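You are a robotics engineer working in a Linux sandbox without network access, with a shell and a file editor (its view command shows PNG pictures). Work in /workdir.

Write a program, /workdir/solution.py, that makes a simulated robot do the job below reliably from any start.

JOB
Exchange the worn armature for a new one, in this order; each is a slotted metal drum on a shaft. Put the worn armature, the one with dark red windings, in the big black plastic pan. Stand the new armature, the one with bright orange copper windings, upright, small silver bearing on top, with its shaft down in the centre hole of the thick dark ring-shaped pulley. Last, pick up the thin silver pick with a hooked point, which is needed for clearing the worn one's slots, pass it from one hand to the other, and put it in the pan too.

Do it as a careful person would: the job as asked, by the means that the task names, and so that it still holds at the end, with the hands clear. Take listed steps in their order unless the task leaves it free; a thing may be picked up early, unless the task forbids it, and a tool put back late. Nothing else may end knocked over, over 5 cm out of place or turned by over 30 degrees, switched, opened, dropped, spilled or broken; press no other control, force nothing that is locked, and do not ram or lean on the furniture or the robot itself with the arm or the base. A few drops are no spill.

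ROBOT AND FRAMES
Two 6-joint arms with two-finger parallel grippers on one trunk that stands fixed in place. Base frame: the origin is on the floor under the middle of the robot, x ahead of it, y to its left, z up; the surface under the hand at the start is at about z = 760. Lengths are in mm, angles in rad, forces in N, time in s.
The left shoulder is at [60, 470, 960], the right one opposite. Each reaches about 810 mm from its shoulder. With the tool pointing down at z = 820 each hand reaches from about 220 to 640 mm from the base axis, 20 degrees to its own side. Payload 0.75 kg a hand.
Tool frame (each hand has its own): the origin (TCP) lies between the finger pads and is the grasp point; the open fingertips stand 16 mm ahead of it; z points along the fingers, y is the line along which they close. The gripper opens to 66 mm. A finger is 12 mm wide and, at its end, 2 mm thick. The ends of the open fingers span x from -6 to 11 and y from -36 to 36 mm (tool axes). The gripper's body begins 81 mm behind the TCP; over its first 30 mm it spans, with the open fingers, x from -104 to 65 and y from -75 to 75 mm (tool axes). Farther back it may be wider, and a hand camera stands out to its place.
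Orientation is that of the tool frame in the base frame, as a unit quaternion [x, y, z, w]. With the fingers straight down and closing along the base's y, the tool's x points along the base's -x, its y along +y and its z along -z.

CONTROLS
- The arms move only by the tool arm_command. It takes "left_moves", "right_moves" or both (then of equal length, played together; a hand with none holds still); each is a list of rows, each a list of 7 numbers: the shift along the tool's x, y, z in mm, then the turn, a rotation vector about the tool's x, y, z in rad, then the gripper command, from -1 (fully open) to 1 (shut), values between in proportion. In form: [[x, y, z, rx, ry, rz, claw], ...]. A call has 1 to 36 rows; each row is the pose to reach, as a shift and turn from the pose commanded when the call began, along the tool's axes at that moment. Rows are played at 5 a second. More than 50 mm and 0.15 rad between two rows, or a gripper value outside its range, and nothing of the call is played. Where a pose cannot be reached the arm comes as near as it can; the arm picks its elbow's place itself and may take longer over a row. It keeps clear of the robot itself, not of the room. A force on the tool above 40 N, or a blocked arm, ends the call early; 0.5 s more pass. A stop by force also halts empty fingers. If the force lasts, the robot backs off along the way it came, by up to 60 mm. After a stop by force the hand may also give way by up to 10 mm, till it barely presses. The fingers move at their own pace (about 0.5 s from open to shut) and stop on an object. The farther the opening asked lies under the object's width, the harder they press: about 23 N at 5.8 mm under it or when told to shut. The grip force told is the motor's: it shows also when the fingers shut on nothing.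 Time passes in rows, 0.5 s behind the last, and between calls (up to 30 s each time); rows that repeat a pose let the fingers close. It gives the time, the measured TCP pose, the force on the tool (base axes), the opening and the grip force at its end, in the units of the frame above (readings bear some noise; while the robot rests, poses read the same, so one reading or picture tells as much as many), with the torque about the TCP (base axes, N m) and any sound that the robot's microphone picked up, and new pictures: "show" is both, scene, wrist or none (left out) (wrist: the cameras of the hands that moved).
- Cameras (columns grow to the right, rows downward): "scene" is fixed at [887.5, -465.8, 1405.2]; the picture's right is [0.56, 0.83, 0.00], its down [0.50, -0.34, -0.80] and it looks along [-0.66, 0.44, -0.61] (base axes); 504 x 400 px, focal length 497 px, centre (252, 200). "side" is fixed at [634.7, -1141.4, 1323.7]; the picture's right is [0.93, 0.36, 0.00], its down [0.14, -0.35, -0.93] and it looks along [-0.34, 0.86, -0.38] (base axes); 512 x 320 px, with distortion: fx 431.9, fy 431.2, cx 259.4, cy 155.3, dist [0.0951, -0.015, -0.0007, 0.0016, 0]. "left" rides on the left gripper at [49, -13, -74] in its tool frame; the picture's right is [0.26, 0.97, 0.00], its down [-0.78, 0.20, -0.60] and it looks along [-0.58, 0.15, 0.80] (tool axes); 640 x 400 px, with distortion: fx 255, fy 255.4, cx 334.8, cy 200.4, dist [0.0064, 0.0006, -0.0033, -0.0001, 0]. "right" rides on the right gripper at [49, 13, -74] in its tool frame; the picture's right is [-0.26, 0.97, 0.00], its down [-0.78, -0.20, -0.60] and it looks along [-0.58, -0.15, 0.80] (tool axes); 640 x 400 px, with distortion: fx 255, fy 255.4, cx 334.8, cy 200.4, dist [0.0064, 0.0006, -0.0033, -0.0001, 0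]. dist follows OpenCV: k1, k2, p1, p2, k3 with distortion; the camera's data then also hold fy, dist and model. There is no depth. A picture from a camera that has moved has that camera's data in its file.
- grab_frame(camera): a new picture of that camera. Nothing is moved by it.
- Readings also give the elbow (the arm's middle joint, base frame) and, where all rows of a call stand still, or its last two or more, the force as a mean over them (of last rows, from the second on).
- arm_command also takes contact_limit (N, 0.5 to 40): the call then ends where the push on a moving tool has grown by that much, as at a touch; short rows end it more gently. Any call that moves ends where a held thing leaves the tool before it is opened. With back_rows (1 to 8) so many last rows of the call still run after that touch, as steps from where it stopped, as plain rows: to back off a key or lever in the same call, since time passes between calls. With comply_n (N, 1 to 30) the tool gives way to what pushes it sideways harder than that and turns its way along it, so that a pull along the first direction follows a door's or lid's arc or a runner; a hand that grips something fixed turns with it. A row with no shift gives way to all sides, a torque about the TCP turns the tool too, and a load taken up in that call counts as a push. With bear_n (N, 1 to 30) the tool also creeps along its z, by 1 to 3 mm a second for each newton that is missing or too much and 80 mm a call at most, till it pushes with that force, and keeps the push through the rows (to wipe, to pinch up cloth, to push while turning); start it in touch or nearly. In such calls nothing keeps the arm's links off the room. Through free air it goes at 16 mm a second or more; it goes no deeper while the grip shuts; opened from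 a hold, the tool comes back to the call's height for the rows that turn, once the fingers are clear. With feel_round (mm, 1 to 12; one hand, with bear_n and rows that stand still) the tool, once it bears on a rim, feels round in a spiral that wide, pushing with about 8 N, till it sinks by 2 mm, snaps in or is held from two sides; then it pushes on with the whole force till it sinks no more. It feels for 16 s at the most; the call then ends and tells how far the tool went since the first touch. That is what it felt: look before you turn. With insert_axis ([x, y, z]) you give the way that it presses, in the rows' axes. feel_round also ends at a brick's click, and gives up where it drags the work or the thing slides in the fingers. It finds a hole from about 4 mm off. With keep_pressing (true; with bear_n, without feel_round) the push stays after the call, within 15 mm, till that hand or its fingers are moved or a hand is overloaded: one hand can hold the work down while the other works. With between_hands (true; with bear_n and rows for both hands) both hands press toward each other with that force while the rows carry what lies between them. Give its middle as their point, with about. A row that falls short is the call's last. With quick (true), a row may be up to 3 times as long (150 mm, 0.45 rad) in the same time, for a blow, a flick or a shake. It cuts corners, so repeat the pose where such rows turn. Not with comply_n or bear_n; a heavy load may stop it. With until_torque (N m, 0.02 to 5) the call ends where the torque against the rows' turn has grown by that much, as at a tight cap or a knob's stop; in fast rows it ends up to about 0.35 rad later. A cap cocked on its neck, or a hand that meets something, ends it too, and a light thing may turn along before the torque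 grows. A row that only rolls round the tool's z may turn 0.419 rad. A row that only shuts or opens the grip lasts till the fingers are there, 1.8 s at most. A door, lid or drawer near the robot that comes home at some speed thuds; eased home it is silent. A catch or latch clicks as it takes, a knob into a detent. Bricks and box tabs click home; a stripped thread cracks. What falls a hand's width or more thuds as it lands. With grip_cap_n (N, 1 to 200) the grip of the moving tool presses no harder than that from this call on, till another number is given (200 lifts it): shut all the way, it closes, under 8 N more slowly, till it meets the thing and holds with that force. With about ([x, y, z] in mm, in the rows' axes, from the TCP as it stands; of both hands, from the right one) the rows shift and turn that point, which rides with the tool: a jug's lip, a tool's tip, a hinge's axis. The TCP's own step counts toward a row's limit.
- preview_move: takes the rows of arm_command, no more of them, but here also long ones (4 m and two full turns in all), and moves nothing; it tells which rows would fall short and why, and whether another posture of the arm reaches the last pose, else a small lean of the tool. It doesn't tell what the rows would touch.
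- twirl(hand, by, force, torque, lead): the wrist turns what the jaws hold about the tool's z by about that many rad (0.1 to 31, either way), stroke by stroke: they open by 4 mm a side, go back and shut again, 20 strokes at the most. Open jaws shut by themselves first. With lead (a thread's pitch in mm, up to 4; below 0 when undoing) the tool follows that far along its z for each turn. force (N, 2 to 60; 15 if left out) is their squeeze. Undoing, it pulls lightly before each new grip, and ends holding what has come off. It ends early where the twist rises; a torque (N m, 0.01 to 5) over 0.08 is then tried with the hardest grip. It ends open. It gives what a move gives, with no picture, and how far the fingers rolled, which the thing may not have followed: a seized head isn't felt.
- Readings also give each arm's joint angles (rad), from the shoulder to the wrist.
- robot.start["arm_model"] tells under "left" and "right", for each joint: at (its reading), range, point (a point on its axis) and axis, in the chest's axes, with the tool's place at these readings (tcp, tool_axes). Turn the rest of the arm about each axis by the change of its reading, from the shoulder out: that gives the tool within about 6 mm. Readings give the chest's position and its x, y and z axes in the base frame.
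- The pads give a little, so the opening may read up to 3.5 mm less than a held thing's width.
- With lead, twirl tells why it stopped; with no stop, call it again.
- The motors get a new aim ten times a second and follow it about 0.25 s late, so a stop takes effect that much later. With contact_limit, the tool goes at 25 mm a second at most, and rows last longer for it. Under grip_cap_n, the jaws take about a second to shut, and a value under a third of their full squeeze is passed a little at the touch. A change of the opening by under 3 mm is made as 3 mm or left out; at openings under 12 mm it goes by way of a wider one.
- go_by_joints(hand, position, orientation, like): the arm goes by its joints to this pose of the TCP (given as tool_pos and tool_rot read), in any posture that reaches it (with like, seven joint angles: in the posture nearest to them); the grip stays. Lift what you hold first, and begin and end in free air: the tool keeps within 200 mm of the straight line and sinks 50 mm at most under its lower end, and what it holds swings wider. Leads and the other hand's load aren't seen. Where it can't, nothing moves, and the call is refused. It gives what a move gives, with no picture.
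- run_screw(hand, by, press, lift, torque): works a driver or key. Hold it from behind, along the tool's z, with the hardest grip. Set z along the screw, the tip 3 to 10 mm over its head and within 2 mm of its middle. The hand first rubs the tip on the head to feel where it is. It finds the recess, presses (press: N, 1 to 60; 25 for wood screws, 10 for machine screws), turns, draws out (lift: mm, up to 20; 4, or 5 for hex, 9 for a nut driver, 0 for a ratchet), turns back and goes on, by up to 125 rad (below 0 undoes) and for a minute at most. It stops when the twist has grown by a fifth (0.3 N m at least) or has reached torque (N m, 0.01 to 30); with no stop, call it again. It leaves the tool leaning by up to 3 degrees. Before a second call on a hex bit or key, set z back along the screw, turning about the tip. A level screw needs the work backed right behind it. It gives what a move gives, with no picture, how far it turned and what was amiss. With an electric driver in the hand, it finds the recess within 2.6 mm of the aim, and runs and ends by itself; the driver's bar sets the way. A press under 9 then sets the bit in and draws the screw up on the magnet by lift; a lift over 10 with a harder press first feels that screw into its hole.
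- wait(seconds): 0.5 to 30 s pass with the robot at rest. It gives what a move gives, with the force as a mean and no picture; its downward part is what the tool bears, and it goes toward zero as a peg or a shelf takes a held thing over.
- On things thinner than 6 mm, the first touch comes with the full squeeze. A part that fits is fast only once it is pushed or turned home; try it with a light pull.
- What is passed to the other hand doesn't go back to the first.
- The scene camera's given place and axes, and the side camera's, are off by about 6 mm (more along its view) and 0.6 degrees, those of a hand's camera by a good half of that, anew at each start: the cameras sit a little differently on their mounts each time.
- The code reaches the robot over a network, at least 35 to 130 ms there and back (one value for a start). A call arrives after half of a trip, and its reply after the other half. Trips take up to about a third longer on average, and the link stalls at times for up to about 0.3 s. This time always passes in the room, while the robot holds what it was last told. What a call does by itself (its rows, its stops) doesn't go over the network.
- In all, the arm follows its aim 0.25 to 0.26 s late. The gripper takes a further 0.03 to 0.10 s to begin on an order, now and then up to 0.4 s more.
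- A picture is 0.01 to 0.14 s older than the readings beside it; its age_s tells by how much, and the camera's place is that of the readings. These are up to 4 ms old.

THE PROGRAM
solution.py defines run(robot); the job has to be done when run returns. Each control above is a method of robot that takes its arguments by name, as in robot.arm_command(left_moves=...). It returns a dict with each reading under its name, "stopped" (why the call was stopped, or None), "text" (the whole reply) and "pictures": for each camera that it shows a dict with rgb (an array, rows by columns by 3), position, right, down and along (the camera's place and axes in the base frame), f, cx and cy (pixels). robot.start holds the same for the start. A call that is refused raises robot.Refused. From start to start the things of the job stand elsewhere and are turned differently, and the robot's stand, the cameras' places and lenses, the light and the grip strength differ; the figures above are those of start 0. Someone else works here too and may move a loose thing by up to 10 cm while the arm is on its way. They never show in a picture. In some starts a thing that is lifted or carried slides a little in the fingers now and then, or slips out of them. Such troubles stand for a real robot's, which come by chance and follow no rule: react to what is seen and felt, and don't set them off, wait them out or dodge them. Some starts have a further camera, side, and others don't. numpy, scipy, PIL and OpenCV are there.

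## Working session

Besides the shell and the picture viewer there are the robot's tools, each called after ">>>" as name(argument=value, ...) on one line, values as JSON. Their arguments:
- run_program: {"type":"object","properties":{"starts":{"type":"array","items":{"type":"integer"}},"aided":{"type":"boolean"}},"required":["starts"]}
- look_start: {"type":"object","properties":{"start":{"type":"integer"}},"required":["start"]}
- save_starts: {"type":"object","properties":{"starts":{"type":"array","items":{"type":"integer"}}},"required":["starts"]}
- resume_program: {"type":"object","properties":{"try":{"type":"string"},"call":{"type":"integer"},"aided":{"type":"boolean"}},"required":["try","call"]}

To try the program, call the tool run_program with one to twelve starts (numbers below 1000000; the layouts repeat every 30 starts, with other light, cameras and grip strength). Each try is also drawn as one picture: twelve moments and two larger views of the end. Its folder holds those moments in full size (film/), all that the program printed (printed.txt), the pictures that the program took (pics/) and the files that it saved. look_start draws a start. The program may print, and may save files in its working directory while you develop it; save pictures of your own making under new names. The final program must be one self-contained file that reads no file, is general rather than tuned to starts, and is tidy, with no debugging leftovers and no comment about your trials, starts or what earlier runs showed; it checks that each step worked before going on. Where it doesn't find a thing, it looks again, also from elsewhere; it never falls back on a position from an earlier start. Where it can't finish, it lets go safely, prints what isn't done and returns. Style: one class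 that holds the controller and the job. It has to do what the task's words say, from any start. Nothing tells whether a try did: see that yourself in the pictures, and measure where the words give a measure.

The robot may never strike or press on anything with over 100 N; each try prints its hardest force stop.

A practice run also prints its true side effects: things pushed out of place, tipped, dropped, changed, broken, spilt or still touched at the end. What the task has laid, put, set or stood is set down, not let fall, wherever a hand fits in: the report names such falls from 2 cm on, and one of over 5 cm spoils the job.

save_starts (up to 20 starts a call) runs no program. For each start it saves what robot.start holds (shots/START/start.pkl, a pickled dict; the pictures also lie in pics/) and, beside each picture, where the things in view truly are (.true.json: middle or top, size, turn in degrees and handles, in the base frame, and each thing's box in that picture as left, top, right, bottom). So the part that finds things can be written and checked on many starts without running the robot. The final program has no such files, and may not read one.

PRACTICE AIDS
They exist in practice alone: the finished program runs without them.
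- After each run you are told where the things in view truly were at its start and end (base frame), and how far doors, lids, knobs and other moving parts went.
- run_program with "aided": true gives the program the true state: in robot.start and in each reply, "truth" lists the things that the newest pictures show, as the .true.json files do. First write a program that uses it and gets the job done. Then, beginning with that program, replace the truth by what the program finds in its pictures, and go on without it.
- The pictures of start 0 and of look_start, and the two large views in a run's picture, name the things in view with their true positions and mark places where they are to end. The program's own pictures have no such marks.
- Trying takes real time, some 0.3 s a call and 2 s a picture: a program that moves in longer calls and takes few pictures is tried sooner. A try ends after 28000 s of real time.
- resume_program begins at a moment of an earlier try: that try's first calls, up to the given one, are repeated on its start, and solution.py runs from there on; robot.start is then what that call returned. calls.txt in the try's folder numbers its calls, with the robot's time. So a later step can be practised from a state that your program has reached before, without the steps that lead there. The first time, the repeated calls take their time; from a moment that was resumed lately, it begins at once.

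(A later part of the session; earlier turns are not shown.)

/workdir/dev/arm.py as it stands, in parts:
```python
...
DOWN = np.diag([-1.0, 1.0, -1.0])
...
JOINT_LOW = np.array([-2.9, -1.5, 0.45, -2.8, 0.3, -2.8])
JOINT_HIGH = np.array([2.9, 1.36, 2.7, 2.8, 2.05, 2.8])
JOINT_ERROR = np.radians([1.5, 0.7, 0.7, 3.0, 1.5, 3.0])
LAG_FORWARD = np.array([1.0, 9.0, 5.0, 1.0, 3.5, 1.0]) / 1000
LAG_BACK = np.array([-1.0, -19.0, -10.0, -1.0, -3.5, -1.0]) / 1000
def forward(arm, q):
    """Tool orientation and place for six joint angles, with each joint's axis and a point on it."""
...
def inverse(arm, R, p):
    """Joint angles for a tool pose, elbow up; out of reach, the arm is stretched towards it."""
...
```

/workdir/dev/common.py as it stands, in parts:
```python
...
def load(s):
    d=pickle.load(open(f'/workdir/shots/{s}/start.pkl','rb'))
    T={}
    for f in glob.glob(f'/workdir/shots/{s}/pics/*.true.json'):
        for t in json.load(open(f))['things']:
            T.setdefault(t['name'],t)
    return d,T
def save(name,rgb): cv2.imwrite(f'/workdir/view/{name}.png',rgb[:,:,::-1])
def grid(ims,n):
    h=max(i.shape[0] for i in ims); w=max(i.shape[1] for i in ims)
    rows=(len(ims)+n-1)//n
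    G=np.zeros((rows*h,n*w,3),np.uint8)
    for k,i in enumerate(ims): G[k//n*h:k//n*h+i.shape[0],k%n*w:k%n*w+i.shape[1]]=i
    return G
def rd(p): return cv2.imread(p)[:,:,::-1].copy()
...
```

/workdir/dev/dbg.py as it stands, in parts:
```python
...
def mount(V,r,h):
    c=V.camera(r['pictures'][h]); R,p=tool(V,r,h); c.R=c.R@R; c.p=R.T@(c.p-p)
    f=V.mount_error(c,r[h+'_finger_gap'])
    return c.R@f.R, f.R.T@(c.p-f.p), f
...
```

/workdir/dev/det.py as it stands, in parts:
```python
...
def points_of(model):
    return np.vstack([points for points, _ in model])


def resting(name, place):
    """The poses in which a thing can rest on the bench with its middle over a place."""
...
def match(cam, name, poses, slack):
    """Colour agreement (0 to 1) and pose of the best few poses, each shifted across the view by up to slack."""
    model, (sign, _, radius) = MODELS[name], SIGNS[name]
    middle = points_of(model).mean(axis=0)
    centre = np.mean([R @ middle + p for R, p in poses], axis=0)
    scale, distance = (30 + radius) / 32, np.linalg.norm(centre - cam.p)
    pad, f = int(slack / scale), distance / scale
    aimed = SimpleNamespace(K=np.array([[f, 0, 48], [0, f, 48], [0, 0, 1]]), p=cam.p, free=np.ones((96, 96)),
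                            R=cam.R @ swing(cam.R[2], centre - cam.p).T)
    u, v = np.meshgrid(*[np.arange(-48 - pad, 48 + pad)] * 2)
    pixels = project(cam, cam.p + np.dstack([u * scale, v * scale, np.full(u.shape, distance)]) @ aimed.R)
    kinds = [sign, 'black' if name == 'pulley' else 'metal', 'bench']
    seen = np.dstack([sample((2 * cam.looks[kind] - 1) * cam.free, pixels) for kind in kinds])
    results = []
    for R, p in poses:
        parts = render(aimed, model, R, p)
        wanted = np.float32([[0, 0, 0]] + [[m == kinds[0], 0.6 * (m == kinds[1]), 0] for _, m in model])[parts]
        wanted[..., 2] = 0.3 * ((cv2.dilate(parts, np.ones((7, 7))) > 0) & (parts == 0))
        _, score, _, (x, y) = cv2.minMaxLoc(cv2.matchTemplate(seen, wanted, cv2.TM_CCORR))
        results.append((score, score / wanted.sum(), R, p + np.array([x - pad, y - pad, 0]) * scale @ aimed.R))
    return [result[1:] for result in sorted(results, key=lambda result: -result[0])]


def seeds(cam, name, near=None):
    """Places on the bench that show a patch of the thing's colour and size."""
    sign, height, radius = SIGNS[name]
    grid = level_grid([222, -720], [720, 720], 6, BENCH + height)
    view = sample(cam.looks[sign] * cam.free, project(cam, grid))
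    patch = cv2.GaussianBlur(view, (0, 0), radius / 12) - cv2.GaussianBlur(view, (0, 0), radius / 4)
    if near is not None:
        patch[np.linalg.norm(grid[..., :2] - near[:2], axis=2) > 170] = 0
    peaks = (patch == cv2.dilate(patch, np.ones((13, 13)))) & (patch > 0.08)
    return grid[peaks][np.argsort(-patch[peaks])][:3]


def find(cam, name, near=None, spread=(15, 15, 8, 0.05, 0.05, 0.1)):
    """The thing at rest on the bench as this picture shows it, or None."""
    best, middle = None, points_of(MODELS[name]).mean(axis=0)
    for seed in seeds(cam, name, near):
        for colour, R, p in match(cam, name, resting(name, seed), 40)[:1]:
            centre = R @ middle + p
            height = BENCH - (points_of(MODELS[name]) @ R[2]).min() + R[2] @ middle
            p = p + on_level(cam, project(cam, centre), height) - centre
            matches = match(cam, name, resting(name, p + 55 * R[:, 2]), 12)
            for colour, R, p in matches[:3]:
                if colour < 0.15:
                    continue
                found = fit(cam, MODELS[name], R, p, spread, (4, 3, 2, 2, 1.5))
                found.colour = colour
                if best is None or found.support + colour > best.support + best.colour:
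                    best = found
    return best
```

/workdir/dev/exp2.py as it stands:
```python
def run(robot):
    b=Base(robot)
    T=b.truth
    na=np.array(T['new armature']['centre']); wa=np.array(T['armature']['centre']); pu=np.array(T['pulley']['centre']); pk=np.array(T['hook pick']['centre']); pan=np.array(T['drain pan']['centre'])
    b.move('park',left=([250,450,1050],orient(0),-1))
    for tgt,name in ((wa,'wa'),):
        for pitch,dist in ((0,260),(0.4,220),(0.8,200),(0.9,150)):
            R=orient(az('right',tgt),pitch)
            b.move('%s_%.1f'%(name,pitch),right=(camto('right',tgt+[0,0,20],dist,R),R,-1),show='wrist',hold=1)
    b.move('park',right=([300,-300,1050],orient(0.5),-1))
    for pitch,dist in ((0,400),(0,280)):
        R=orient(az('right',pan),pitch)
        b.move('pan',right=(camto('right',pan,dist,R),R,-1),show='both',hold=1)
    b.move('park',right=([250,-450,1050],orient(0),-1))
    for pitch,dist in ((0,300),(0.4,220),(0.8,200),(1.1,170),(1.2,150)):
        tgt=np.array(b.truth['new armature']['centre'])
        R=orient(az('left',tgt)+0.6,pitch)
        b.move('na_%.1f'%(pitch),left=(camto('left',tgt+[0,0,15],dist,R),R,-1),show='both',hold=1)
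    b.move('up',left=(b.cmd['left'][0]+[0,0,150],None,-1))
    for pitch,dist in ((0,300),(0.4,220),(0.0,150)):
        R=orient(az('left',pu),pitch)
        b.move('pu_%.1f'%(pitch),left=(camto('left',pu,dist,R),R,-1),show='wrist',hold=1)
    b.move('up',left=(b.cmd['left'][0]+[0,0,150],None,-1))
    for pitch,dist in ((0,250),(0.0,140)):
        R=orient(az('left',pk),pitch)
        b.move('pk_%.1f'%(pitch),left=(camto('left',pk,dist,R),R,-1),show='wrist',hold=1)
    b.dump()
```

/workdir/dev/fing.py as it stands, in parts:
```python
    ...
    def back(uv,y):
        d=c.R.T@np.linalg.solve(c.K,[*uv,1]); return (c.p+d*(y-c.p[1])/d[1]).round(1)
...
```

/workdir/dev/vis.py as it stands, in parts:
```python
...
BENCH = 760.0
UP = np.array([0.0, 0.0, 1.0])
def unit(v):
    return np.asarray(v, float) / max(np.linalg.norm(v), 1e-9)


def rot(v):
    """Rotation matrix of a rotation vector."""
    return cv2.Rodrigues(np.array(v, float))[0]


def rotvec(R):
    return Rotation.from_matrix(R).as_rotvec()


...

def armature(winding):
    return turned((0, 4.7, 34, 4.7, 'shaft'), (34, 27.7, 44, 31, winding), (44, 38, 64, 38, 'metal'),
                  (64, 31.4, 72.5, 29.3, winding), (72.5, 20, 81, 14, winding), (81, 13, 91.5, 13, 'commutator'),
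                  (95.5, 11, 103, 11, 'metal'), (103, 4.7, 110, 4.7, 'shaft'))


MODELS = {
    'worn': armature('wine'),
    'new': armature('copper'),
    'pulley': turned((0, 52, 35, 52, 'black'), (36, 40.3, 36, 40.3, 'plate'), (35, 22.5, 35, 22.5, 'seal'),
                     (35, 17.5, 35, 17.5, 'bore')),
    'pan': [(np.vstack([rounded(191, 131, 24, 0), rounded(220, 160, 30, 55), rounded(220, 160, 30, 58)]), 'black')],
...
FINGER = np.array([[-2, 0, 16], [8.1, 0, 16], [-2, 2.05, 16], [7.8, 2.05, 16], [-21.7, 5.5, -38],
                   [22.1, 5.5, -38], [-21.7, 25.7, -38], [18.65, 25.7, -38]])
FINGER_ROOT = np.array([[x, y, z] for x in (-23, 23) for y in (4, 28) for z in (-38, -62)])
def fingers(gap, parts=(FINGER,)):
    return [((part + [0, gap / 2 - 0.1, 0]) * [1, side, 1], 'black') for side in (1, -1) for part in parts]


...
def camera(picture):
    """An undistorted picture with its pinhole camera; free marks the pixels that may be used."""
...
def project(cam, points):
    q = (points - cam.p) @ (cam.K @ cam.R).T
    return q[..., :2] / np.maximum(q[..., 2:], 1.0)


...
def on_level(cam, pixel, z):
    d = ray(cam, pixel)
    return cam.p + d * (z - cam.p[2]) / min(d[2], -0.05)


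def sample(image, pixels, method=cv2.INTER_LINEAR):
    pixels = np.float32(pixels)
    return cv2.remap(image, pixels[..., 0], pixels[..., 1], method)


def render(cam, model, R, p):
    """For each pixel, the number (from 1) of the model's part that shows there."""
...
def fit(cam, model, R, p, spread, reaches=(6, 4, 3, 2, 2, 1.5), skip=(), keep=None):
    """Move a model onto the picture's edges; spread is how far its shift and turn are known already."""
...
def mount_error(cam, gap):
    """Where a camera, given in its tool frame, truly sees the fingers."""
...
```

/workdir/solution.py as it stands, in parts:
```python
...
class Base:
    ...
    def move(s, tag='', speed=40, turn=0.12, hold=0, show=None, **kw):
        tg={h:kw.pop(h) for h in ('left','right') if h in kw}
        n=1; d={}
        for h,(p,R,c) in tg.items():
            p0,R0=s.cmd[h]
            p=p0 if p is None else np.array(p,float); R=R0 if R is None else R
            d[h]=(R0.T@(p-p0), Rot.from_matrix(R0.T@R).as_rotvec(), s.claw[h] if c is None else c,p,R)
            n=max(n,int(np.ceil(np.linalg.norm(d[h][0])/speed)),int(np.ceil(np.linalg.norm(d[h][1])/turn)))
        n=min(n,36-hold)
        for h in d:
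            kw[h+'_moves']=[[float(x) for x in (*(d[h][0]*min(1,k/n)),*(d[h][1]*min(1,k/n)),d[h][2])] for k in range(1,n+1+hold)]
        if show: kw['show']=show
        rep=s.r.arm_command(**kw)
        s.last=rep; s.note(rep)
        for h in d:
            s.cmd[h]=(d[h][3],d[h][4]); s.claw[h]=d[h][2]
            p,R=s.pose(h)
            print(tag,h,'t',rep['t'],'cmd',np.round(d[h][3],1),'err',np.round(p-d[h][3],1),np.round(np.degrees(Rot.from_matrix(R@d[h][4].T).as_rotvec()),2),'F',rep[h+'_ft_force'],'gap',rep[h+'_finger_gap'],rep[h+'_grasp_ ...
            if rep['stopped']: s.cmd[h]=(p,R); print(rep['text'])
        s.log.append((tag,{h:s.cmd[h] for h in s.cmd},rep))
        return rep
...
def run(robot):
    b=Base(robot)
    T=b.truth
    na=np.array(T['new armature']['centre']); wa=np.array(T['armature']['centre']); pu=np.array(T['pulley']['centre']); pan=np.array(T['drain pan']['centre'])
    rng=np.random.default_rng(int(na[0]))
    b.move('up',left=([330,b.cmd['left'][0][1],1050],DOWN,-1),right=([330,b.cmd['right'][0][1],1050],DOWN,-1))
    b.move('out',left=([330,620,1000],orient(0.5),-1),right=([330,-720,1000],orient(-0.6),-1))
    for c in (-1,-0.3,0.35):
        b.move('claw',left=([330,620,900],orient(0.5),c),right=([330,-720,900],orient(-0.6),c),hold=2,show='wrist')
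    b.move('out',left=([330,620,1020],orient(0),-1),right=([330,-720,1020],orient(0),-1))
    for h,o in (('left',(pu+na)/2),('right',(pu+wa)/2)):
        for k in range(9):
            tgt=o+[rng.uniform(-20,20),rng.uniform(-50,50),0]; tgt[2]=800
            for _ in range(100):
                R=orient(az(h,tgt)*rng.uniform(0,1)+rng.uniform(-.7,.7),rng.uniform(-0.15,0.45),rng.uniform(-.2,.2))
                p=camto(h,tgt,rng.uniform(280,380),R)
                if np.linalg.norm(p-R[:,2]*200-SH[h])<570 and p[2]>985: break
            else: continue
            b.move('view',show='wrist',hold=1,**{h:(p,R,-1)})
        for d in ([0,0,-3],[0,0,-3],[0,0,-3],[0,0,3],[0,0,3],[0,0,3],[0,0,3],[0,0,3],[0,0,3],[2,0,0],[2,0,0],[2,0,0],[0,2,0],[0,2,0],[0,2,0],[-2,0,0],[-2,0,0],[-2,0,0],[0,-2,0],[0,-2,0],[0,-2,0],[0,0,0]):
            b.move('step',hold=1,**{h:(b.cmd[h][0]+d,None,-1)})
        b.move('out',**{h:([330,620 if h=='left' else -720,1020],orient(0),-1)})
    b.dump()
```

```bash
cd /workdir/dev; python - <<'E'
s=open('det.py').read()
a=s.index('def find(cam')
s=s[:a]+'''def refine(cam, name, poses, slack, spread):
    """The best fit that starts from one of these poses, or None."""
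    best = None
    for colour, R, p in match(cam, name, poses, slack)[:3]:
        if colour > 0.15:
            found = fit(cam, MODELS[name], R, p, spread, (5, 3, 2, 2, 1.5))
            found.worth = found.support + colour / 2
            if found.support > 0.4 and (best is None or found.worth > best.worth):
                best = found
    return best


def find(cam, name, spread):
    """The thing at rest on the bench as this picture shows it, or None."""
    results, points = [], points_of(MODELS[name])
    for seed in seeds(cam, name):
        colour, R, p = match(cam, name, resting(name, seed), 40)[0]
        if colour > 0.1:
            height = BENCH - (points @ R[2]).min() + 55 * R[2, 2]
            place = on_level(cam, project(cam, p + 55 * R[:, 2]), height)
            results.append(refine(cam, name, resting(name, place), 12, spread))
    return max(filter(None, results), key=lambda found: found.worth, default=None)
'''
s=s.replace("def seeds(cam, name, near=None):","def seeds(cam, name):").replace("""    if near is not None:
        patch[np.linalg.norm(grid[..., :2] - near[:2], axis=2) > 170] = 0
""","")
s=s.replace("""    seen = np.dstack([sample((2 * cam.looks[kind] - 1) * cam.free, pixels) for kind in kinds])
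""","""    seen = np.dstack([sample((2 * cam.looks[kind] - 1) * cam.free, pixels) for kind in kinds])
    if name == 'pan':
        seen[cam.p[0] + sight[..., 0] * (BENCH + 58 - cam.p[2]) / np.minimum(sight[..., 2], -1) < 175] = 0
""").replace("""    pixels = project(cam, cam.p + np.dstack([u * scale, v * scale, np.full(u.shape, distance)]) @ aimed.R)
""","""    sight = np.dstack([u * scale, v * scale, np.full(u.shape, distance)]) @ aimed.R
    pixels = project(cam, cam.p + sight)
""")
open('det.py','w').write(s)
E
cat > ctl.py <<'E'
from arm import *

PINCH = np.array([3.0, 0.0, 14.0])
NECK = 87.0
SOLIDS = {'worn': ((13, 0, 110), (38, 34, 80)), 'new': ((13, 0, 110), (38, 34, 73)), 'pulley': ((52, 0, 36),)}
BODY = np.vstack([np.mgrid[-104:66:16.9, -75:76:15, -111:-80:30].reshape(3, -1).T,
                  np.mgrid[-60:61:30, -50:51:25, -231:-130:30].reshape(3, -1).T])


def compose(a, b):
    return a[0] @ b[0], a[0] @ b[1] + a[1]


def invert(a):
    return a[0].T, -a[0].T @ a[1]


def raised(pose, height):
    return pose[0], pose[1] + UP * height


def backed(pose, distance):
    return pose[0], pose[1] - pose[0][:, 2] * distance


def leaning(yaw, pitch=0.0, roll=0.0):
    """Tool orientation whose fingers lean from straight down by pitch towards yaw, and sideways by roll."""
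    return rot(UP * yaw) @ rot([0, -pitch, 0]) @ rot([roll, 0, 0]) @ DOWN


def tilt_of(R):
    return np.arccos(np.clip(R[2, 2], -1, 1))


def neck_hold(spin, pitch):
    """Tool pose, in an armature's frame, that pinches its commutator."""
    R = leaning(spin, pitch)
    return R, UP * NECK - R @ PINCH


class Unfinished(Exception):
    pass


class Exchange:
    """Controller and job."""

    def __init__(self, robot):
        self.robot, self.reply = robot, robot.start
        self.left, self.right = self.new_arm('left', 0), self.new_arm('right', 6)
        self.slots = {'worn': 12, 'new': 14, 'pulley': 16}
        self.state = np.zeros(18)
        self.doubt = np.diag(np.r_[JOINT_ERROR, JOINT_ERROR, np.full(6, 500.0)] ** 2)
        self.things = {}

    def new_arm(self, name, slot):
        model = self.reply['arm_model'][name]
        points = np.array([*model['point'], model['tcp']])[1::2] @ self.reply['chest axes'] + self.reply['chest position']
        arm = SimpleNamespace(name=name, slot=slice(slot, slot + 6), shoulder=points[0], gap=66.0, mount=None,
                              links=np.linalg.norm(np.diff(points, axis=0), axis=1))
        arm.aim = self.reading(arm)
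        return arm

    # Readings

    def reading(self, arm):
        return (Rotation.from_quat(self.reply[arm.name + '_tool_rot']).as_matrix(),
                np.array(self.reply[arm.name + '_tool_pos'], float))

    def joints(self, arm):
        return inverse(arm, *self.reading(arm)) + self.state[arm.slot]

    def pose(self, arm):
        return forward(arm, self.joints(arm))[:2]

    def opening(self, arm):
        return self.reply[arm.name + '_finger_gap']

    # Motion

    def play(self, arm, steps, **options):
        """Send (pose, opening) steps as rows; False if the robot ended them early."""
        for first in range(0, len(steps), 36):
            rows, chunk = [], steps[first:first + 36]
            for pose, gap in chunk:
                R, p = compose(invert(arm.aim), pose)
                rows.append([*map(float, p), *map(float, rotvec(R)), float(1 - gap / 33)])
            self.reply = self.robot.arm_command(**{arm.name + '_moves': rows}, **options)
            arm.aim, arm.gap = chunk[-1]
            if self.reply['stopped'] or 'out of reach' in self.reply['text']:
                arm.aim = self.reading(arm)
                return False
        return True

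    @staticmethod
    def path(arm, start, goal, shares):
        """Poses along a straight line, turned as the joints would turn them."""
        a, b = inverse(arm, *start), inverse(arm, *goal)
        return [(forward(arm, a + (b - a) * s)[0], start[1] + (goal[1] - start[1]) * s) for s in shares]

    def move(self, arm, *goals, speed=28.0, gap=None):
        """Go through poses, aiming ahead of each joint by what its friction holds back."""
        offset, here, q = self.state[arm.slot], self.pose(arm), self.joints(arm)
        lag = inverse(arm, *arm.aim) + offset - q
        aims, gap = [arm.aim], arm.gap if gap is None else gap
        for goal in goals:
            turn = np.abs(inverse(arm, *goal) - q).max()
            count = int(1.5 * max(np.linalg.norm(goal[1] - here[1]), 220 * turn) / speed) + 1
            for pose in self.path(arm, here, goal, 0.5 - 0.5 * np.cos(np.pi * np.arange(1, count + 1) / count)):
                change = inverse(arm, *pose) - q
                lag = np.where(change > 3e-4, np.maximum(lag, LAG_FORWARD), lag)
                lag = np.where(change < -3e-4, np.minimum(lag, LAG_BACK), lag)
                q = q + change
                (R0, p0), (R, p) = aims[-1], forward(arm, q + lag - offset)[:2]
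                turn = rotvec(R0.T @ R)
                parts = int(max(np.linalg.norm(p - p0) / 48, np.linalg.norm(turn) / 0.145)) + 1
                aims += [(R0 @ rot(turn * k / parts), p0 + (p - p0) * k / parts) for k in range(1, parts + 1)]
            here = goal
        return self.play(arm, [(aim, gap) for aim in aims[1:] + aims[-1:]])

    def settle(self, arm, goal, within=1.2, speed=14.0):
        """Go to a pose and correct until the readings agree with it."""
        for _ in range(4):
            if not self.move(arm, goal, speed=speed):
                return False
            if np.linalg.norm(self.pose(arm)[1] - goal[1]) < within:
                break
        return True

    def grip(self, arm, *gaps, **options):
        return self.play(arm, [(arm.aim, gap) for gap in gaps], **options)

    def travel(self, arm, goal, level=935.0, gap=None):
        """Go over the things on the bench: up, across and down."""
        here = self.pose(arm)
        rise, drop = level - here[1][2], level - goal[1][2]
        return self.move(arm, *[raised(here, rise)] * int(rise > 8), *[raised(goal, drop)] * int(drop > 8), goal, gap=gap)

    # Planning

    def strain(self, arm, pose):
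        """A cost for the posture that reaches a pose; infinite if there is none."""
        q = inverse(arm, *pose)
        if (q < JOINT_LOW).any() or (q > JOINT_HIGH).any():
            return np.inf
        margin = np.minimum(q - JOINT_LOW, JOINT_HIGH - q)
        return 0.05 * (q[3] ** 2 + 0.5 * q[5] ** 2) + np.square(np.maximum(0.35 - margin, 0)).sum() * 3

    def clearance(self, points, ignore=()):
        """The least distance from points to the things on the bench."""
        least = np.inf
        for name, (R, p) in self.things.items():
            if name in ignore or name == 'pick':
                continue
            x, y, z = ((points - p) @ R).T
            if name == 'pan':
                outside = np.c_[np.abs(x) - 75, np.abs(y) - 45]
                wall = np.linalg.norm(np.maximum(outside, 0), axis=1) - 20 - np.clip(z, 0, 58) / 5
                least = min(least, np.maximum(np.abs(wall) - 4, z - 58).min())
            for radius, low, high in SOLIDS.get(name, ()):
                least = min(least, np.max([np.hypot(x, y) - radius, low - z, z - high], axis=0).min())
        return least

    def hand_cost(self, arm, pose, gap, ignore=()):
        """A cost for putting a hand at a pose, by its posture and by the room around it."""
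        cost = self.strain(arm, pose)
        if cost == np.inf:
            return cost
        R, p = pose
        body = BODY @ R.T + p
        jaws = np.vstack([part[:4] + (part[4:] - part[:4]) * s for part, _ in fingers(gap) for s in np.linspace(0, 1.6, 9)])
        beyond = np.maximum(self.things['pulley'][1][0] + 85 - body[:, 0], body[:, 2] - BENCH - 120)
        room = min(self.clearance(body), self.clearance(jaws @ R.T + p, ignore) + 4, body[:, 2].min() - BENCH - 5, beyond.min())
        return cost + (np.inf if room < 3 else (max(22 - room, 0) / 15) ** 2)

    @staticmethod
    def bearing(arm, place):
        return np.arctan2(*(place - arm.shoulder)[1::-1])

    # Seeing

    def calibrate_camera(self, arm):
        """Measure where the hand camera sits, from the fingers against the bare bench."""
        side, best = np.sign(arm.shoulder[1]), 0.0
        for x, y, yaw, pitch in ((310, 560, 0.5, 0), (300, 640, 0.9, 0), (280, 480, 1.2, -0.2), (380, 560, 0.5, 0.7)):
            self.travel(arm, (leaning(side * yaw, pitch), np.array([x, side * y, 960.0])), gap=66)
            cam, (R, p) = camera(self.robot.grab_frame(camera=arm.name)['pictures'][arm.name]), self.reading(arm)
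            cam.R, cam.p = cam.R @ R, (cam.p - p) @ R
            found = mount_error(cam, self.opening(arm))
            if found.support > best:
                best, arm.mount = found.support, compose(invert((found.R, found.p)), (cam.R.T, cam.p))
            if best > 0.88:
                return

    def view(self, arm):
        """A picture from a hand's camera, placed by the calibrated arm, with its fingers masked."""
        cam = camera(self.robot.grab_frame(camera=arm.name)['pictures'][arm.name])
        cam.R, cam.p = arm.mount[0].T, arm.mount[1]
        jaws = render(cam, fingers(self.opening(arm), (FINGER, FINGER_ROOT)), np.eye(3), np.zeros(3))
        cam.free = np.uint8(cv2.dilate(jaws, np.ones((5, 5))) == 0)
        return self.placed(arm, cam)

    def placed(self, arm, cam):
        R, cam.p = compose(self.pose(arm), arm.mount)
        cam.R = R.T
        return cam

    def learn(self, arm, name, found):
        """Kalman step on the joint errors and the place of a thing that stands upright on the bench."""
        k, middle = self.slots[name], points_of(MODELS[name]).mean(axis=0)
        centre, (_, p, axes, points) = found.R @ middle + found.p, forward(arm, self.joints(arm))
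        H = np.zeros((5, len(self.state)))
        H[:3, arm.slot], H[3:, arm.slot], H[:2, k:k + 2] = np.cross(axes, centre - points).T, axes.T[:2], -np.eye(2)
        miss = np.r_[centre - [*self.state[k:k + 2], BENCH + middle[2]], np.cross(UP, found.R[:, 2])[:2]]
        sight = centre - compose(self.pose(arm), arm.mount)[1]
        noise = np.linalg.inv(found.info + np.diag([1e-3] * 3 + [10] * 3))[:5, :5] + np.diag([0.8] * 3 + [0.012] * 2) ** 2
        noise[:3, :3] += np.outer(sight, sight) * (0.012 ** 2) + np.eye(3) * (sight @ sight) * 0.003 ** 2
        self.doubt[arm.slot, arm.slot] += np.diag(JOINT_ERROR / 25) ** 2
        for shifted in (1.0, 100.0):
            self.doubt[k:k + 2, k:k + 2] += np.eye(2) * shifted ** 2
            spread = self.doubt @ H.T
            weight = np.linalg.inv(H @ spread + noise)
            if miss @ weight @ miss < 22:
                self.state -= spread @ weight @ miss
                self.doubt -= spread @ weight @ spread.T
                return True
        return False

    def spot(self, arm, cam, name):
        """Find a resting thing in a hand camera's picture and note where it is."""
        spread, found = (20, 20, 12, 0.1, 0.1, 0.15), None
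        if name in self.things:
            found = refine(cam, name, [self.things[name]], 36, spread)
        if found is None or found.worth < 0.8:
            found = max(filter(None, [found, find(cam, name, spread)]), key=lambda f: f.worth, default=None)
        if found is None or found.worth < 0.62:
            return False
        if name in self.slots and tilt_of(found.R) < 0.35:
            if not self.learn(arm, name, found):
                return False
            self.placed(arm, cam)
            self.things[name] = np.eye(3), np.r_[self.state[self.slots[name]:][:2], BENCH]
        else:
            self.things[name] = found.R, found.p
        return True

    def overview(self, pictures):
        """Rough places of the things from the fixed cameras."""
        for picture in filter(None, map(pictures.get, ('scene', 'side'))):
            cam = camera(picture)
            for name in MODELS:
                found = None if name in self.things else find(cam, name, (15, 15, 2, 0.01, 0.01, 0.1))
                if found and found.worth > 0.68:
                    self.things[name] = found.R, found.p

    def look_at(self, arm, place, distance, yaw=0.0):
        """Bring a place into the clear part of a hand camera's picture."""
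        options = []
        for pitch in np.arange(-0.3, 0.75, 0.1):
            for turn in np.arange(-0.6, 0.7, 0.3):
                R = leaning(0.6 * self.bearing(arm, place) + yaw + turn, pitch)
                pose = R, place - R @ (arm.mount[1] + unit([-0.2, 0.05 * np.sign(arm.shoulder[1]), 1]) * distance)
                options.append((self.strain(arm, pose) + pitch ** 2 + turn ** 2, raised(pose, max(925 - pose[1][2], 0))))
        self.travel(arm, min(options, key=lambda option: option[0])[1])
        return self.view(arm)
E
cat > probe.py <<'E'
import pickle as _pk
class Probe(Exchange):
    def __init__(s, robot):
        s.out=open('trace.txt','w'); s.truth={}; s.shots=[]; s.n=0
        s.note(robot.start)
        class R:
            start=robot.start; Refused=robot.Refused
            def __getattr__(_,name):
                def call(**kw):
                    s.n+=1; r=getattr(robot,name)(**kw); s.note(r); return r
                return call
        super().__init__(R())
    def note(s,r):
        for t in r.get('truth') or []: s.truth[t['name']]=t
    def log(s,*a):
        with np.printoptions(precision=1,suppress=True,linewidth=200):
            print('[%d t%.0f]'%(s.n,s.reply['t']),*[('%.2f'%x if isinstance(x,float) else x) for x in a],file=s.out,flush=True)
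    def tr(s,name):
        t=s.truth.get({'worn':'armature','new':'new armature','pulley':'pulley','pan':'drain pan','pick':'hook pick'}[name])
        return t and '%s tilt %s yaw %s'%(np.int32(t['centre']),t['tilt'],t['yaw'])
    def move(s,arm,*g,**k):
        ok=super().move(arm,*g,**k); R,p=s.pose(arm)
        s.log(' move',arm.name[0],g[-1][1],'err',p-g[-1][1],np.degrees(rotvec(R@g[-1][0].T)),'F',np.int32(s.reply[arm.name+'_ft_force']),'gap',s.opening(arm),'' if ok else s.reply['text'][:300])
        return ok
    def grip(s,arm,*g,**k):
        ok=super().grip(arm,*g,**k); s.log(' grip',arm.name[0],g,k,'gap',s.opening(arm),s.reply[arm.name+'_grasp_force'],s.reply['stopped']); return ok
    def view(s,arm):
        c=super().view(arm); s.cam=c; return c
    def shot(s,cam,name,pose,text=''):
        im=cam.rgb.copy()
        if pose is not None:
            im[cv2.Canny(render(cam,MODELS[name] if isinstance(name,str) else name,*pose)*25,5,5)>0]=(0,255,255)
        cv2.putText(im,'%d %s'%(s.n,text),(3,392),0,0.55,(255,255,0),2)
        s.k=getattr(s,'k',0)+1; cv2.imwrite('shot%03d.jpg'%s.k,im[...,::-1])
    def spot(s,arm,cam,name):
        ok=super().spot(arm,cam,name); t=s.things.get(name)
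        s.log('spot',arm.name[0],name,ok,t and t[1]+t[0][:,2]*55,t and int(np.degrees(tilt_of(t[0]))),'true',s.tr(name),'off',np.degrees(s.state[arm.slot]))
        s.shot(cam,name,t,'%s %s'%(name,ok)); return ok
E
cat > e4.py <<'E'
def run(robot):
    s=Probe(robot); s.overview(robot.start['pictures'])
    s.log({n:np.int32(t[1]) for n,t in s.things.items()})
    arm=s.right
    s.calibrate_camera(s.left); s.calibrate_camera(s.right); s.log('mounts',s.left.mount[1],s.right.mount[1])
    mid=(s.things['worn'][1]+s.things['pulley'][1])/2+UP*40
    for yaw in (-0.6,0.5):
        cam=s.look_at(arm,mid,290,yaw)
        for n in ('pulley','worn'): s.spot(arm,cam,n)
    cam=s.look_at(arm,s.things['pan'][1]+UP*50,340); s.spot(arm,cam,'pan')
    def hold(): return compose(s.things['worn'],neck_hold(s.bearing(arm,s.things['worn'][1]),0.4))
    s.travel(arm,backed(hold(),75),gap=46); s.spot(arm,s.view(arm),'worn')
    s.settle(arm,backed(hold(),35)); s.spot(arm,s.view(arm),'worn')
    s.settle(arm,hold()); s.spot(arm,s.view(arm),'worn')
    s.settle(arm,hold())
    s.grip(arm,36,30,26,0,0)
    rel=compose(invert(s.pose(arm)),s.things['worn'])
    def inhand(tag):
        nonlocal rel
        cam=s.view(arm); T=s.pose(arm)
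        poses=[]
        for a in np.arange(-0.9,0.91,0.15):
            Q=rot([0,a,0]); poses.append(compose(T,compose((Q,PINCH-Q@PINCH),rel)))
        f=refine(cam,'worn',poses,8,(8,8,8,.2,.2,.2))
        if f:
            rel=compose(invert(T),(f.R,f.p)); ax=rel[0][:,2]
            s.log('INHAND',tag,'neck',rel[1]+ax*NECK,'pitch %.1f roll %.1f'%(np.degrees(np.arctan2(ax[0],-ax[2])),np.degrees(np.arcsin(ax[1]))),'c',f.p+55*f.R[:,2],'tilt',np.degrees(tilt_of(f.R)),f.support,f.worth,'true',s.tr('worn'),s.reply.get('right_mean force'))
        s.shot(cam,'worn',f and (f.R,f.p),tag)
    inhand('shut')
    s.move(arm,raised(s.pose(arm),40),speed=12); inhand('up')
    base=s.pose(arm); P=base[1]+base[0]@PINCH
    def pitched(a): R=base[0]@rot([0,a,0]); return R,P-R@PINCH
    for a in (0.3,0.6,0,-0.4,-0.7,0):
        s.move(arm,pitched(a)); inhand('pitch%.1f'%a)
    s.move(arm,pitched(-0.6))
    for cap in (12,8,6,4):
        s.grip(arm,0,0,0,0,grip_cap_n=cap); inhand('cap%d'%cap)
E
cat > build.sh <<'E'
#!/bin/bash
# usage: build.sh extra files...
cd /workdir/dev
cat vis.py det.py arm.py ctl.py "$@" | grep -v '^from \(vis\|det\|arm\|ctl\) import' > ../solution.py
python -m py_compile ../solution.py
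E
chmod +x build.sh; ./build.sh probe.py e4.py
cat > sh.py <<'E'
import sys
from common import *
run=sorted(glob.glob('/workdir/runs/'+sys.argv[1]+'*'))[-1]
fs=sorted(glob.glob(run+'/**/shot*.jpg',recursive=True))
sel=[]
for a in sys.argv[2:]:
    if '-' in a[1:]: lo,hi=a.split('-'); sel+=fs[int(lo)-1:int(hi)]
    else: sel.append(fs[int(a)-1 if int(a)>0 else int(a)])
ims=[rd(f) for f in sel or fs]
n=2 if len(ims)<=4 else 3 if len(ims)<=9 else 4
if n>2: ims=[cv2.resize(i,None,fx=2.4/n,fy=2.4/n,interpolation=cv2.INTER_AREA) for i in ims]
save('a',grid(ims,n)); print(run,len(fs))
E
```

```text
(no output)
```

>>> run_program(starts=[3], aided=true)

```text
start 3: the program ran to its end; ended at 90 s after 50 calls; force stops 0; side effects: none; picture: runs/006_start3/film.png
truly, at the start (base frame, mm): armature middle [503.0, -97.0, 815.0], turned 54.0 degrees; drain pan middle [408.0, -324.0, 789.0], turned 149.0 degrees; new armature middle [366.0, 290.0, 815.0], turned -51.0 degrees; pulley bore top [470.0, 50.0, 763.0], turned -90.0 degrees; hook pick middle [318.0, 79.0, 764.0], turned -71.0 degrees; armature bearing middle [503.0, -97.0, 859.0], turned to -0.0 degrees (shut 0.0, open 360.0); scorched slot wedge middle [475.0, -117.0, 829.0], turned 54.0 degrees; new armature bearing middle [366.0, 290.0, 859.0], turned to -0.0 degrees (shut 0.0, open 360.0); scorched slot wedge middle [503.0, -132.0, 829.0], turned 54.0 degrees; pulley middle [470.0, 50.0, 778.0], turned -90.0 degrees; pulley bearing middle [470.0, 50.0, 781.0], turned to -0.0 degrees (shut 0.0, open 360.0); compressor shaft middle [626.0, 204.0, 878.0], turned to -0.0 degrees (shut 0.0, open 360.0); socket wrench middle [584.0, 100.0, 768.0], turned 4.0 degrees; compressor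 middle [630.0, 211.0, 820.0], turned -90.0 degrees; screwdriver middle [720.0, -201.0, 778.0], turned 17.0 degrees; extension bar middle [664.0, -56.0, 770.0], turned -164.0 degrees
truly, at the end (base frame, mm): armature middle [500.0, -97.0, 815.0], turned 67.0 degrees; drain pan middle [408.0, -324.0, 789.0], turned 149.0 degrees; new armature middle [366.0, 290.0, 815.0], turned -51.0 degrees; pulley bore top [470.0, 50.0, 763.0], turned -90.0 degrees; hook pick middle [318.0, 79.0, 764.0], turned -71.0 degrees; armature bearing middle [500.0, -97.0, 859.0], turned to -1.8 degrees (shut 0.0, open 360.0); scorched slot wedge middle [507.0, -131.0, 829.0], turned 67.0 degrees; slot wedge middle [517.0, -127.0, 814.0], turned 67.0 degrees; pulley middle [470.0, 50.0, 778.0], turned -90.0 degrees; pulley bearing middle [470.0, 50.0, 781.0], turned to -0.0 degrees (shut 0.0, open 360.0); extension bar middle [664.0, -56.0, 770.0], turned -164.0 degrees; deep socket middle [692.0, -95.0, 773.0], turned -129.0 degrees; screwdriver middle [720.0, -201.0, 778.0], turned 17.0 degrees; socket wrench middle [584.0, 100.0, 768.0], turned 4.0 degrees; screw middle [716.0, -29.0, 768.0], turned -80.0 degrees; thrust washer middle [738.0, -48.0, 766.0], turned -90.0 degrees
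truly, parts that move: armature bearing turns from 0 (shut) to 360 (open) degrees: -0 at the start, -1.8 to -0 on the way, -1.8 at the end; new armature bearing turns from 0 (shut) to 360 (open) degrees: -0 at the start, -0 to -0 on the way, -0 at the end; pulley bearing turns from 0 (shut) to 360 (open) degrees: -0 at the start, -0 to -0 on the way, -0 at the end; compressor shaft turns from 0 (shut) to 360 (open) degrees: -0 at the start, -0 to -0 on the way, -0 at the end; long nose pliers handle turns from 0 (shut) to 32 (open) degrees: 0 at the start, 0 to 0 on the way, 0 at the end; puller tip slides from -50 (shut) to 20 (open) mm: -0 at the start, -0 to -0 on the way, -0 at the end
```

```bash
cd /workdir; ls runs/006_start3 | head -30; cat runs/006_start3/trace.txt | cut -c1-200; cd dev; python sh.py 006 5-20
```

```text
calls.txt
film
film.png
pics
printed.txt
shot001.jpg
shot002.jpg
shot003.jpg
shot004.jpg
shot005.jpg
shot006.jpg
shot007.jpg
shot008.jpg
shot009.jpg
shot010.jpg
shot011.jpg
shot012.jpg
shot013.jpg
shot014.jpg
shot015.jpg
shot016.jpg
shot017.jpg
shot018.jpg
shot019.jpg
shot020.jpg
solution.py
trace.txt
[0 t0] {'worn': array([ 501, -109,  759], dtype=int32), 'new': array([366, 273, 759], dtype=int32), 'pulley': array([468,  35, 758], dtype=int32), 'pan': array([ 409, -337,  764], dtype=int32)}
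[1 t7]  move l [310. 560. 960.] err [-0.4 -2.3 -1. ] [-1.1 -0.3 -0.3] F [-10  -5  -2] gap 65.90 
[3 t12]  move r [ 310. -560.  960.] err [ 1.1  1.  -1. ] [ 1.1 -0.4  0.3] F [-7  4  0] gap 65.90 
[4 t12] mounts [ 40.5 -12.1 -68.7] [ 46.6  14.7 -68.9]
[5 t19]  move r [ 413.   -50.4 1001.6] err [-0.9  0.7  3.1] [-0.9 -1.2  0.2] F [-14 -20  -7] gap 65.90 
[6 t19] spot r pulley True [477.6  45.4 815. ] 0 true [470  50 778] tilt 0 yaw -90.0 off [ 0.   0.   0.1  0.2  1.3 -1.2]
[6 t19] spot r worn True [ 497.5 -107.9  815. ] 0 true [503 -97 815] tilt 0 yaw 54.0 off [ 0.1 -0.   0.1 -0.3  1.5 -1.4]
[7 t22]  move r [ 456.   -80.9 1007.9] err [1.  1.4 2. ] [0.1 0.  0.3] F [-20 -17  -9] gap 65.90 
[8 t22] spot r pulley True [471.6  52.5 815. ] 0 true [470  50 778] tilt 0 yaw -90.0 off [ 0.1 -0.1  0.1  0.6  0.7 -4.2]
[8 t22] spot r worn True [504.3 -93.3 815. ] 0 true [503 -97 815] tilt 0 yaw 54.0 off [-0.  -0.   0.   0.6 -0.1 -6.4]
[9 t26]  move r [ 389.2 -340.2 1078.2] err [-0.9  0.8 -1.6] [0.3 0.6 0.3] F [15  6  4] gap 65.90 
[10 t26] spot r pan True [ 410.6 -326.1  824.7] 1 true [ 408 -324  789] tilt 0 yaw 149.0 off [-0.  -0.   0.   0.6 -0.1 -6.4]
[11 t30]  move r [ 480.  -114.   930.1] err [0.5 0.5 1.3] [ 0.2  0.  -0.1] F [-14 -11   0] gap 46.10 
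[12 t30] spot r worn True [504.2 -92.8 815. ] 0 true [503 -97 815] tilt 0 yaw 54.0 off [-0.1 -0.  -0.   0.7 -0.1 -6.6]
[13 t32]  move r [ 491.8 -103.3  893.3] err [0.8 0.4 2.1] [0.2 0.  0. ] F [-14 -12   0] gap 46.10 
[14 t33]  move r [ 491.8 -103.3  893.3] err [1.  1.3 1.2] [ 0.3 -0.4 -0. ] F [4 2 5] gap 46.10 
[15 t34]  move r [ 491.8 -103.3  893.3] err [-1.7 -0.4 -1.7] [-0.1  0.5 -0. ] F [-6 -4  0] gap 46.10 
[16 t35]  move r [ 491.8 -103.3  893.3] err [ 0.7 -1.1 -0.6] [-0.5 -0.1  0.1] F [-2 -2 -5] gap 46.10 
[17 t35] spot r worn True [503.4 -92.5 815. ] 0 true [503 -97 815] tilt 0 yaw 54.0 off [-0.1  0.  -0.   0.7 -0.1 -6.4]
[18 t37]  move r [501.3 -94.2 861.1] err [0.5 1.  2.5] [ 0.3 -0.2 -0. ] F [-13 -13   2] gap 46.10 
[19 t38]  move r [501.3 -94.2 861.1] err [ 0.2  1.  -0.1] [ 0.3 -0.3 -0.1] F [3 4 6] gap 46.10 
[20 t38] spot r worn True [503.1 -92.3 815. ] 0 true [503 -97 815] tilt 0 yaw 54.0 off [-0.1  0.1 -0.   0.7 -0.1 -6.5]
[21 t39]  move r [501.  -94.1 861.1] err [-0.8 -0.8 -1.4] [-0.2  0.3 -0.1] F [-1 -1 -5] gap 46.10 
[22 t40]  move r [501.  -94.1 861.1] err [0.2 0.4 0. ] [ 0.1 -0.1 -0.1] F [ 2  2 -4] gap 46.10 
[23 t42]  grip r (36, 30, 26, 0, 0) {} gap 26.60 22.60 None
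[24 t42] INHAND shut neck [ 4.  -0.2 13.5] pitch -23.2 roll -0.4 c [502.6 -92.9 815.6] tilt 0.44 0.54 0.84 true [503 -97 815] tilt 0 yaw 54.0 [-2.39, -1.66, -2.54]
[25 t45]  move r [501.4 -93.9 901.6] err [ -2.3  -2.4 -19.3] [-1.3  1.6  0.1] F [  0   1 -15] gap 26.60 
[26 t45] INHAND up neck [ 3.6 -0.6 14. ] pitch -23.4 roll -0.9 c [499.4 -96.1 835.9] tilt 2.55 0.48 0.77 true [ 500 -100  836] tilt 2 yaw 54.0 None
[27 t47]  move r [502.4 -93.5 882.3] err [ 0.4  0.3 -4.2] [-0.2  0.4  0.2] F [-26 -22  -6] gap 26.60 
[28 t47] INHAND pitch0.3 neck [ 2.3 -0.8 14. ] pitch -25.4 roll -1.3 c [ 492.5 -101.9  834.3] tilt 22.03 0.41 0.71 true [ 492 -106  835] tilt 19 yaw 55.0 None
[29 t49]  move r [505.5 -90.8 881.1] err [-27.  -23.9 -13.3] [-0.3  0.2 -0.2] F [-10  -8  -2] gap 26.60 
[30 t49] INHAND pitch0.6 neck [ 3.5 -0.4 14.3] pitch -7.9 roll -0.3 c [ 464.5 -126.9  825. ] tilt 21.63 0.54 0.86 true [ 465 -131  829] tilt 22 yaw 56.0 None
[31 t53]  move r [499.1 -96.3 882.3] err [ -3.5  -2.3 -19. ] [-1.4  2.  -0.2] F [14 13 -9] gap 26.60 
[33 t56]  move r [495.1 -99.7 880.3] err [-1.1 -0.   1.5] [ 0.  -0.1  0.2] F [ 17  12 -10] gap 26.60 
[34 t56] INHAND pitch-0.4 neck [ 3.7 -0.1 12.8] pitch -15.9 roll -0.1 c [510.2 -85.9 841.8] tilt 28.14 0.55 0.84 true [512 -91 840] tilt 28 yaw 57.0 None
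[36 t65]  move r [ 492.6 -101.9  877.5] err [ -1.4  -2.4 -10.3] [-0.7  1.6  0.7] F [  8   5 -12] gap 26.20 
[37 t65] INHAND pitch-0.7 neck [ 3.7 -0.3 12.4] pitch -50.9 roll 1.2 c [501.8 -95.7 826. ] tilt 8.61 0.42 0.56 true [506 -99 826] tilt 8 yaw 65.0 None
[39 t74]  move r [499.1 -96.3 882.3] err [ -2.8  -2.7 -12. ] [-0.9  1.8  0.2] F [ -1  -1 -13] gap 26.20 
[40 t74] INHAND pitch0.0 neck [ 3.9 -0.2 14.5] pitch -48.7 roll -0.1 c [ 485.  -108.5  827.5] tilt 29.66 0.51 0.72 true [ 485 -113  827] tilt 29 yaw 70.0 None
[42 t83]  move r [ 493.3 -101.2  878.5] err [-0.7 -2.2 -5.9] [-0.4  0.9  0.2] F [  1  -2 -16] gap 26.20 
[43 t84]  grip r (0, 0, 0, 0) {'grip_cap_n': 12} gap 26.20 12.30 None
[44 t84] INHAND cap12 neck [ 4.1 -0.8 14.6] pitch -48.8 roll -1.1 c [502.1 -95.2 829.2] tilt 5.65 0.52 0.69 true [506 -98 831] tilt 8 yaw 66.0 [1.17, -1.64, -16.77]
[45 t86]  grip r (0, 0, 0, 0) {'grip_cap_n': 8} gap 26.20 6.80 None
[46 t86] INHAND cap8 neck [ 4.3 -0.7 14.5] pitch -49.8 roll -0.9 c [501.5 -95.6 829.6] tilt 4.54 0.50 0.66 true [506 -98 831] tilt 6 yaw 66.0 [0.96, -1.47, -16.1]
[47 t88]  grip r (0, 0, 0, 0) {'grip_cap_n': 6} gap 26.20 6.80 None
[48 t88] INHAND cap6 neck [ 4.3 -0.7 14.6] pitch -50.0 roll -0.8 c [501.6 -95.1 830.6] tilt 4.39 0.51 0.67 true [506 -98 832] tilt 6 yaw 66.0 [1.99, -0.99, -15.53]
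[49 t90]  grip r (0, 0, 0, 0) {'grip_cap_n': 4} gap 0.00 18.00 stopped in row 4 (right hand): the held thing left the tool; the commanded pose is now the measured one
/workdir/runs/006_start3 20
```

View /workdir/view/a.png

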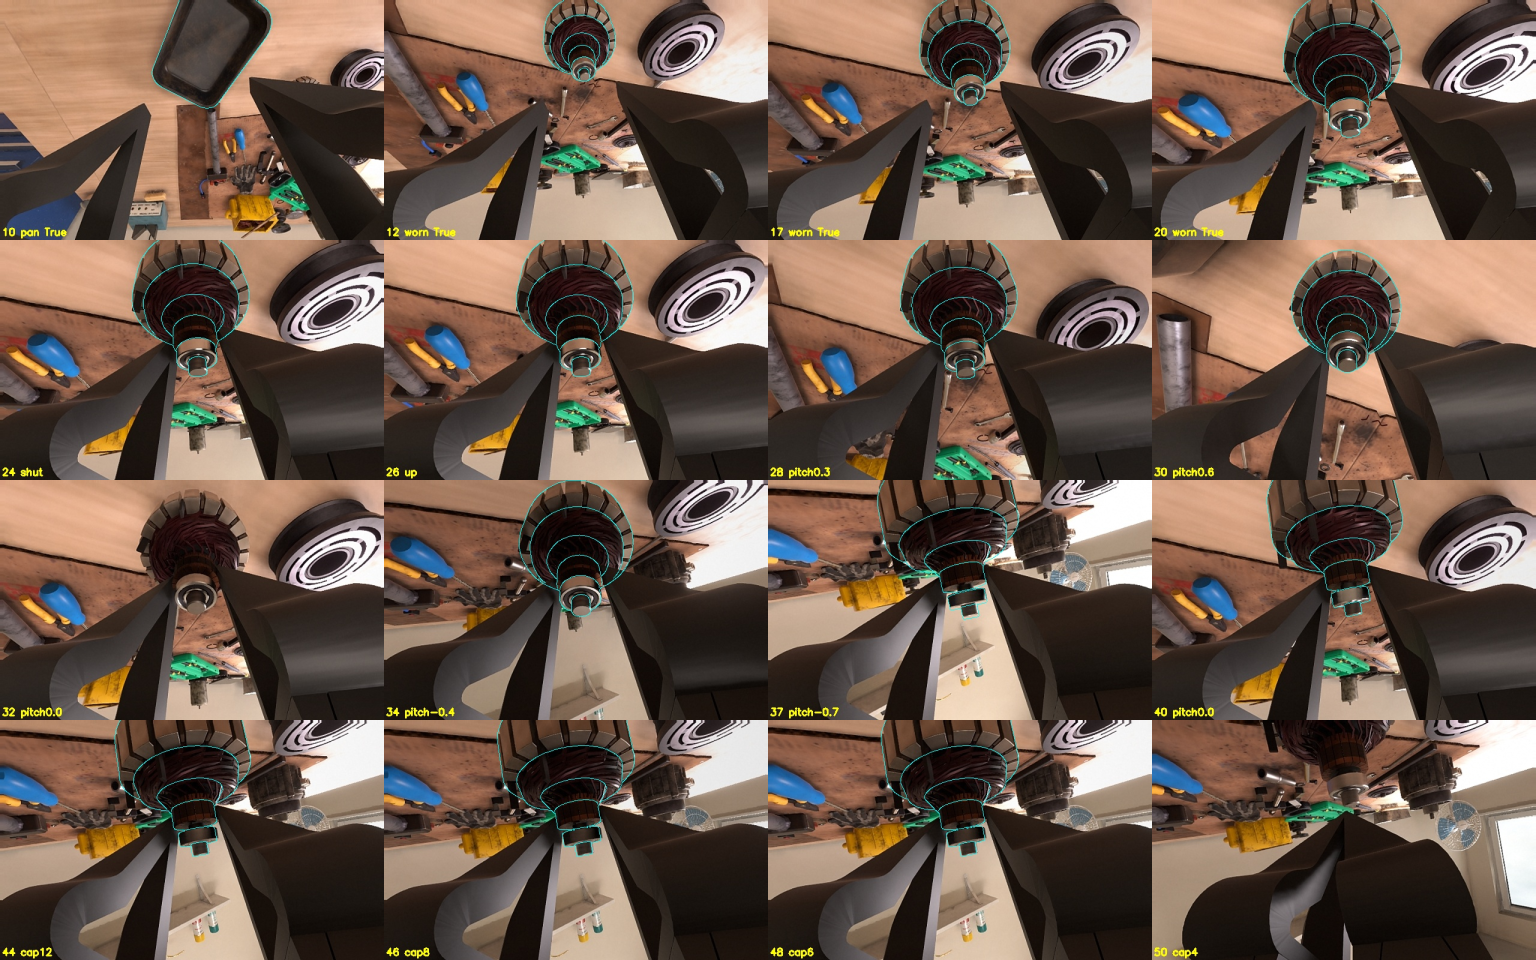

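```bash
cd /workdir/dev
cat > t12.py <<'E'
import det as V
from dbg import *
ims=[]
def crop(c,T,s=1.0):
    p=np.array(T['centre'],float); a=np.radians(T['yaw'])
    u,v=np.meshgrid(np.arange(-80,80,.5),np.arange(40,-40,-.5))
    P=p+u[...,None]*[np.cos(a),np.sin(a),0]+v[...,None]*[-np.sin(a),np.cos(a),0]
    return V.sample(c.rgb,V.project(c,P),cv2.INTER_CUBIC)
for s in range(10):
    d,T=load(s)
    if 'hook pick' in T: ims.append(crop(V.camera(d['pictures']['scene']),T['hook pick']))
for run in sorted(glob.glob('/workdir/runs/00[345]*')):
    log=pickle.load(open(run+'/log.pkl','rb')); T={t['name']:t for t in log[0][2]['truth']}['hook pick']; k=0
    for tag,cmd,r in log[::-1]:
        for h in ('left','right'):
            if h in r.get('pictures',{}):
                c=V.camera(r['pictures'][h]); x=V.project(c,np.array(T['centre']))
                if 60<x[0]<580 and 25<x[1]<(200 if '005' not in run else 120) and k<5: ims.append(crop(c,T)); k+=1
save('a',grid(ims[:40],5))
E
python t12.py
```

```text
(no output)
```

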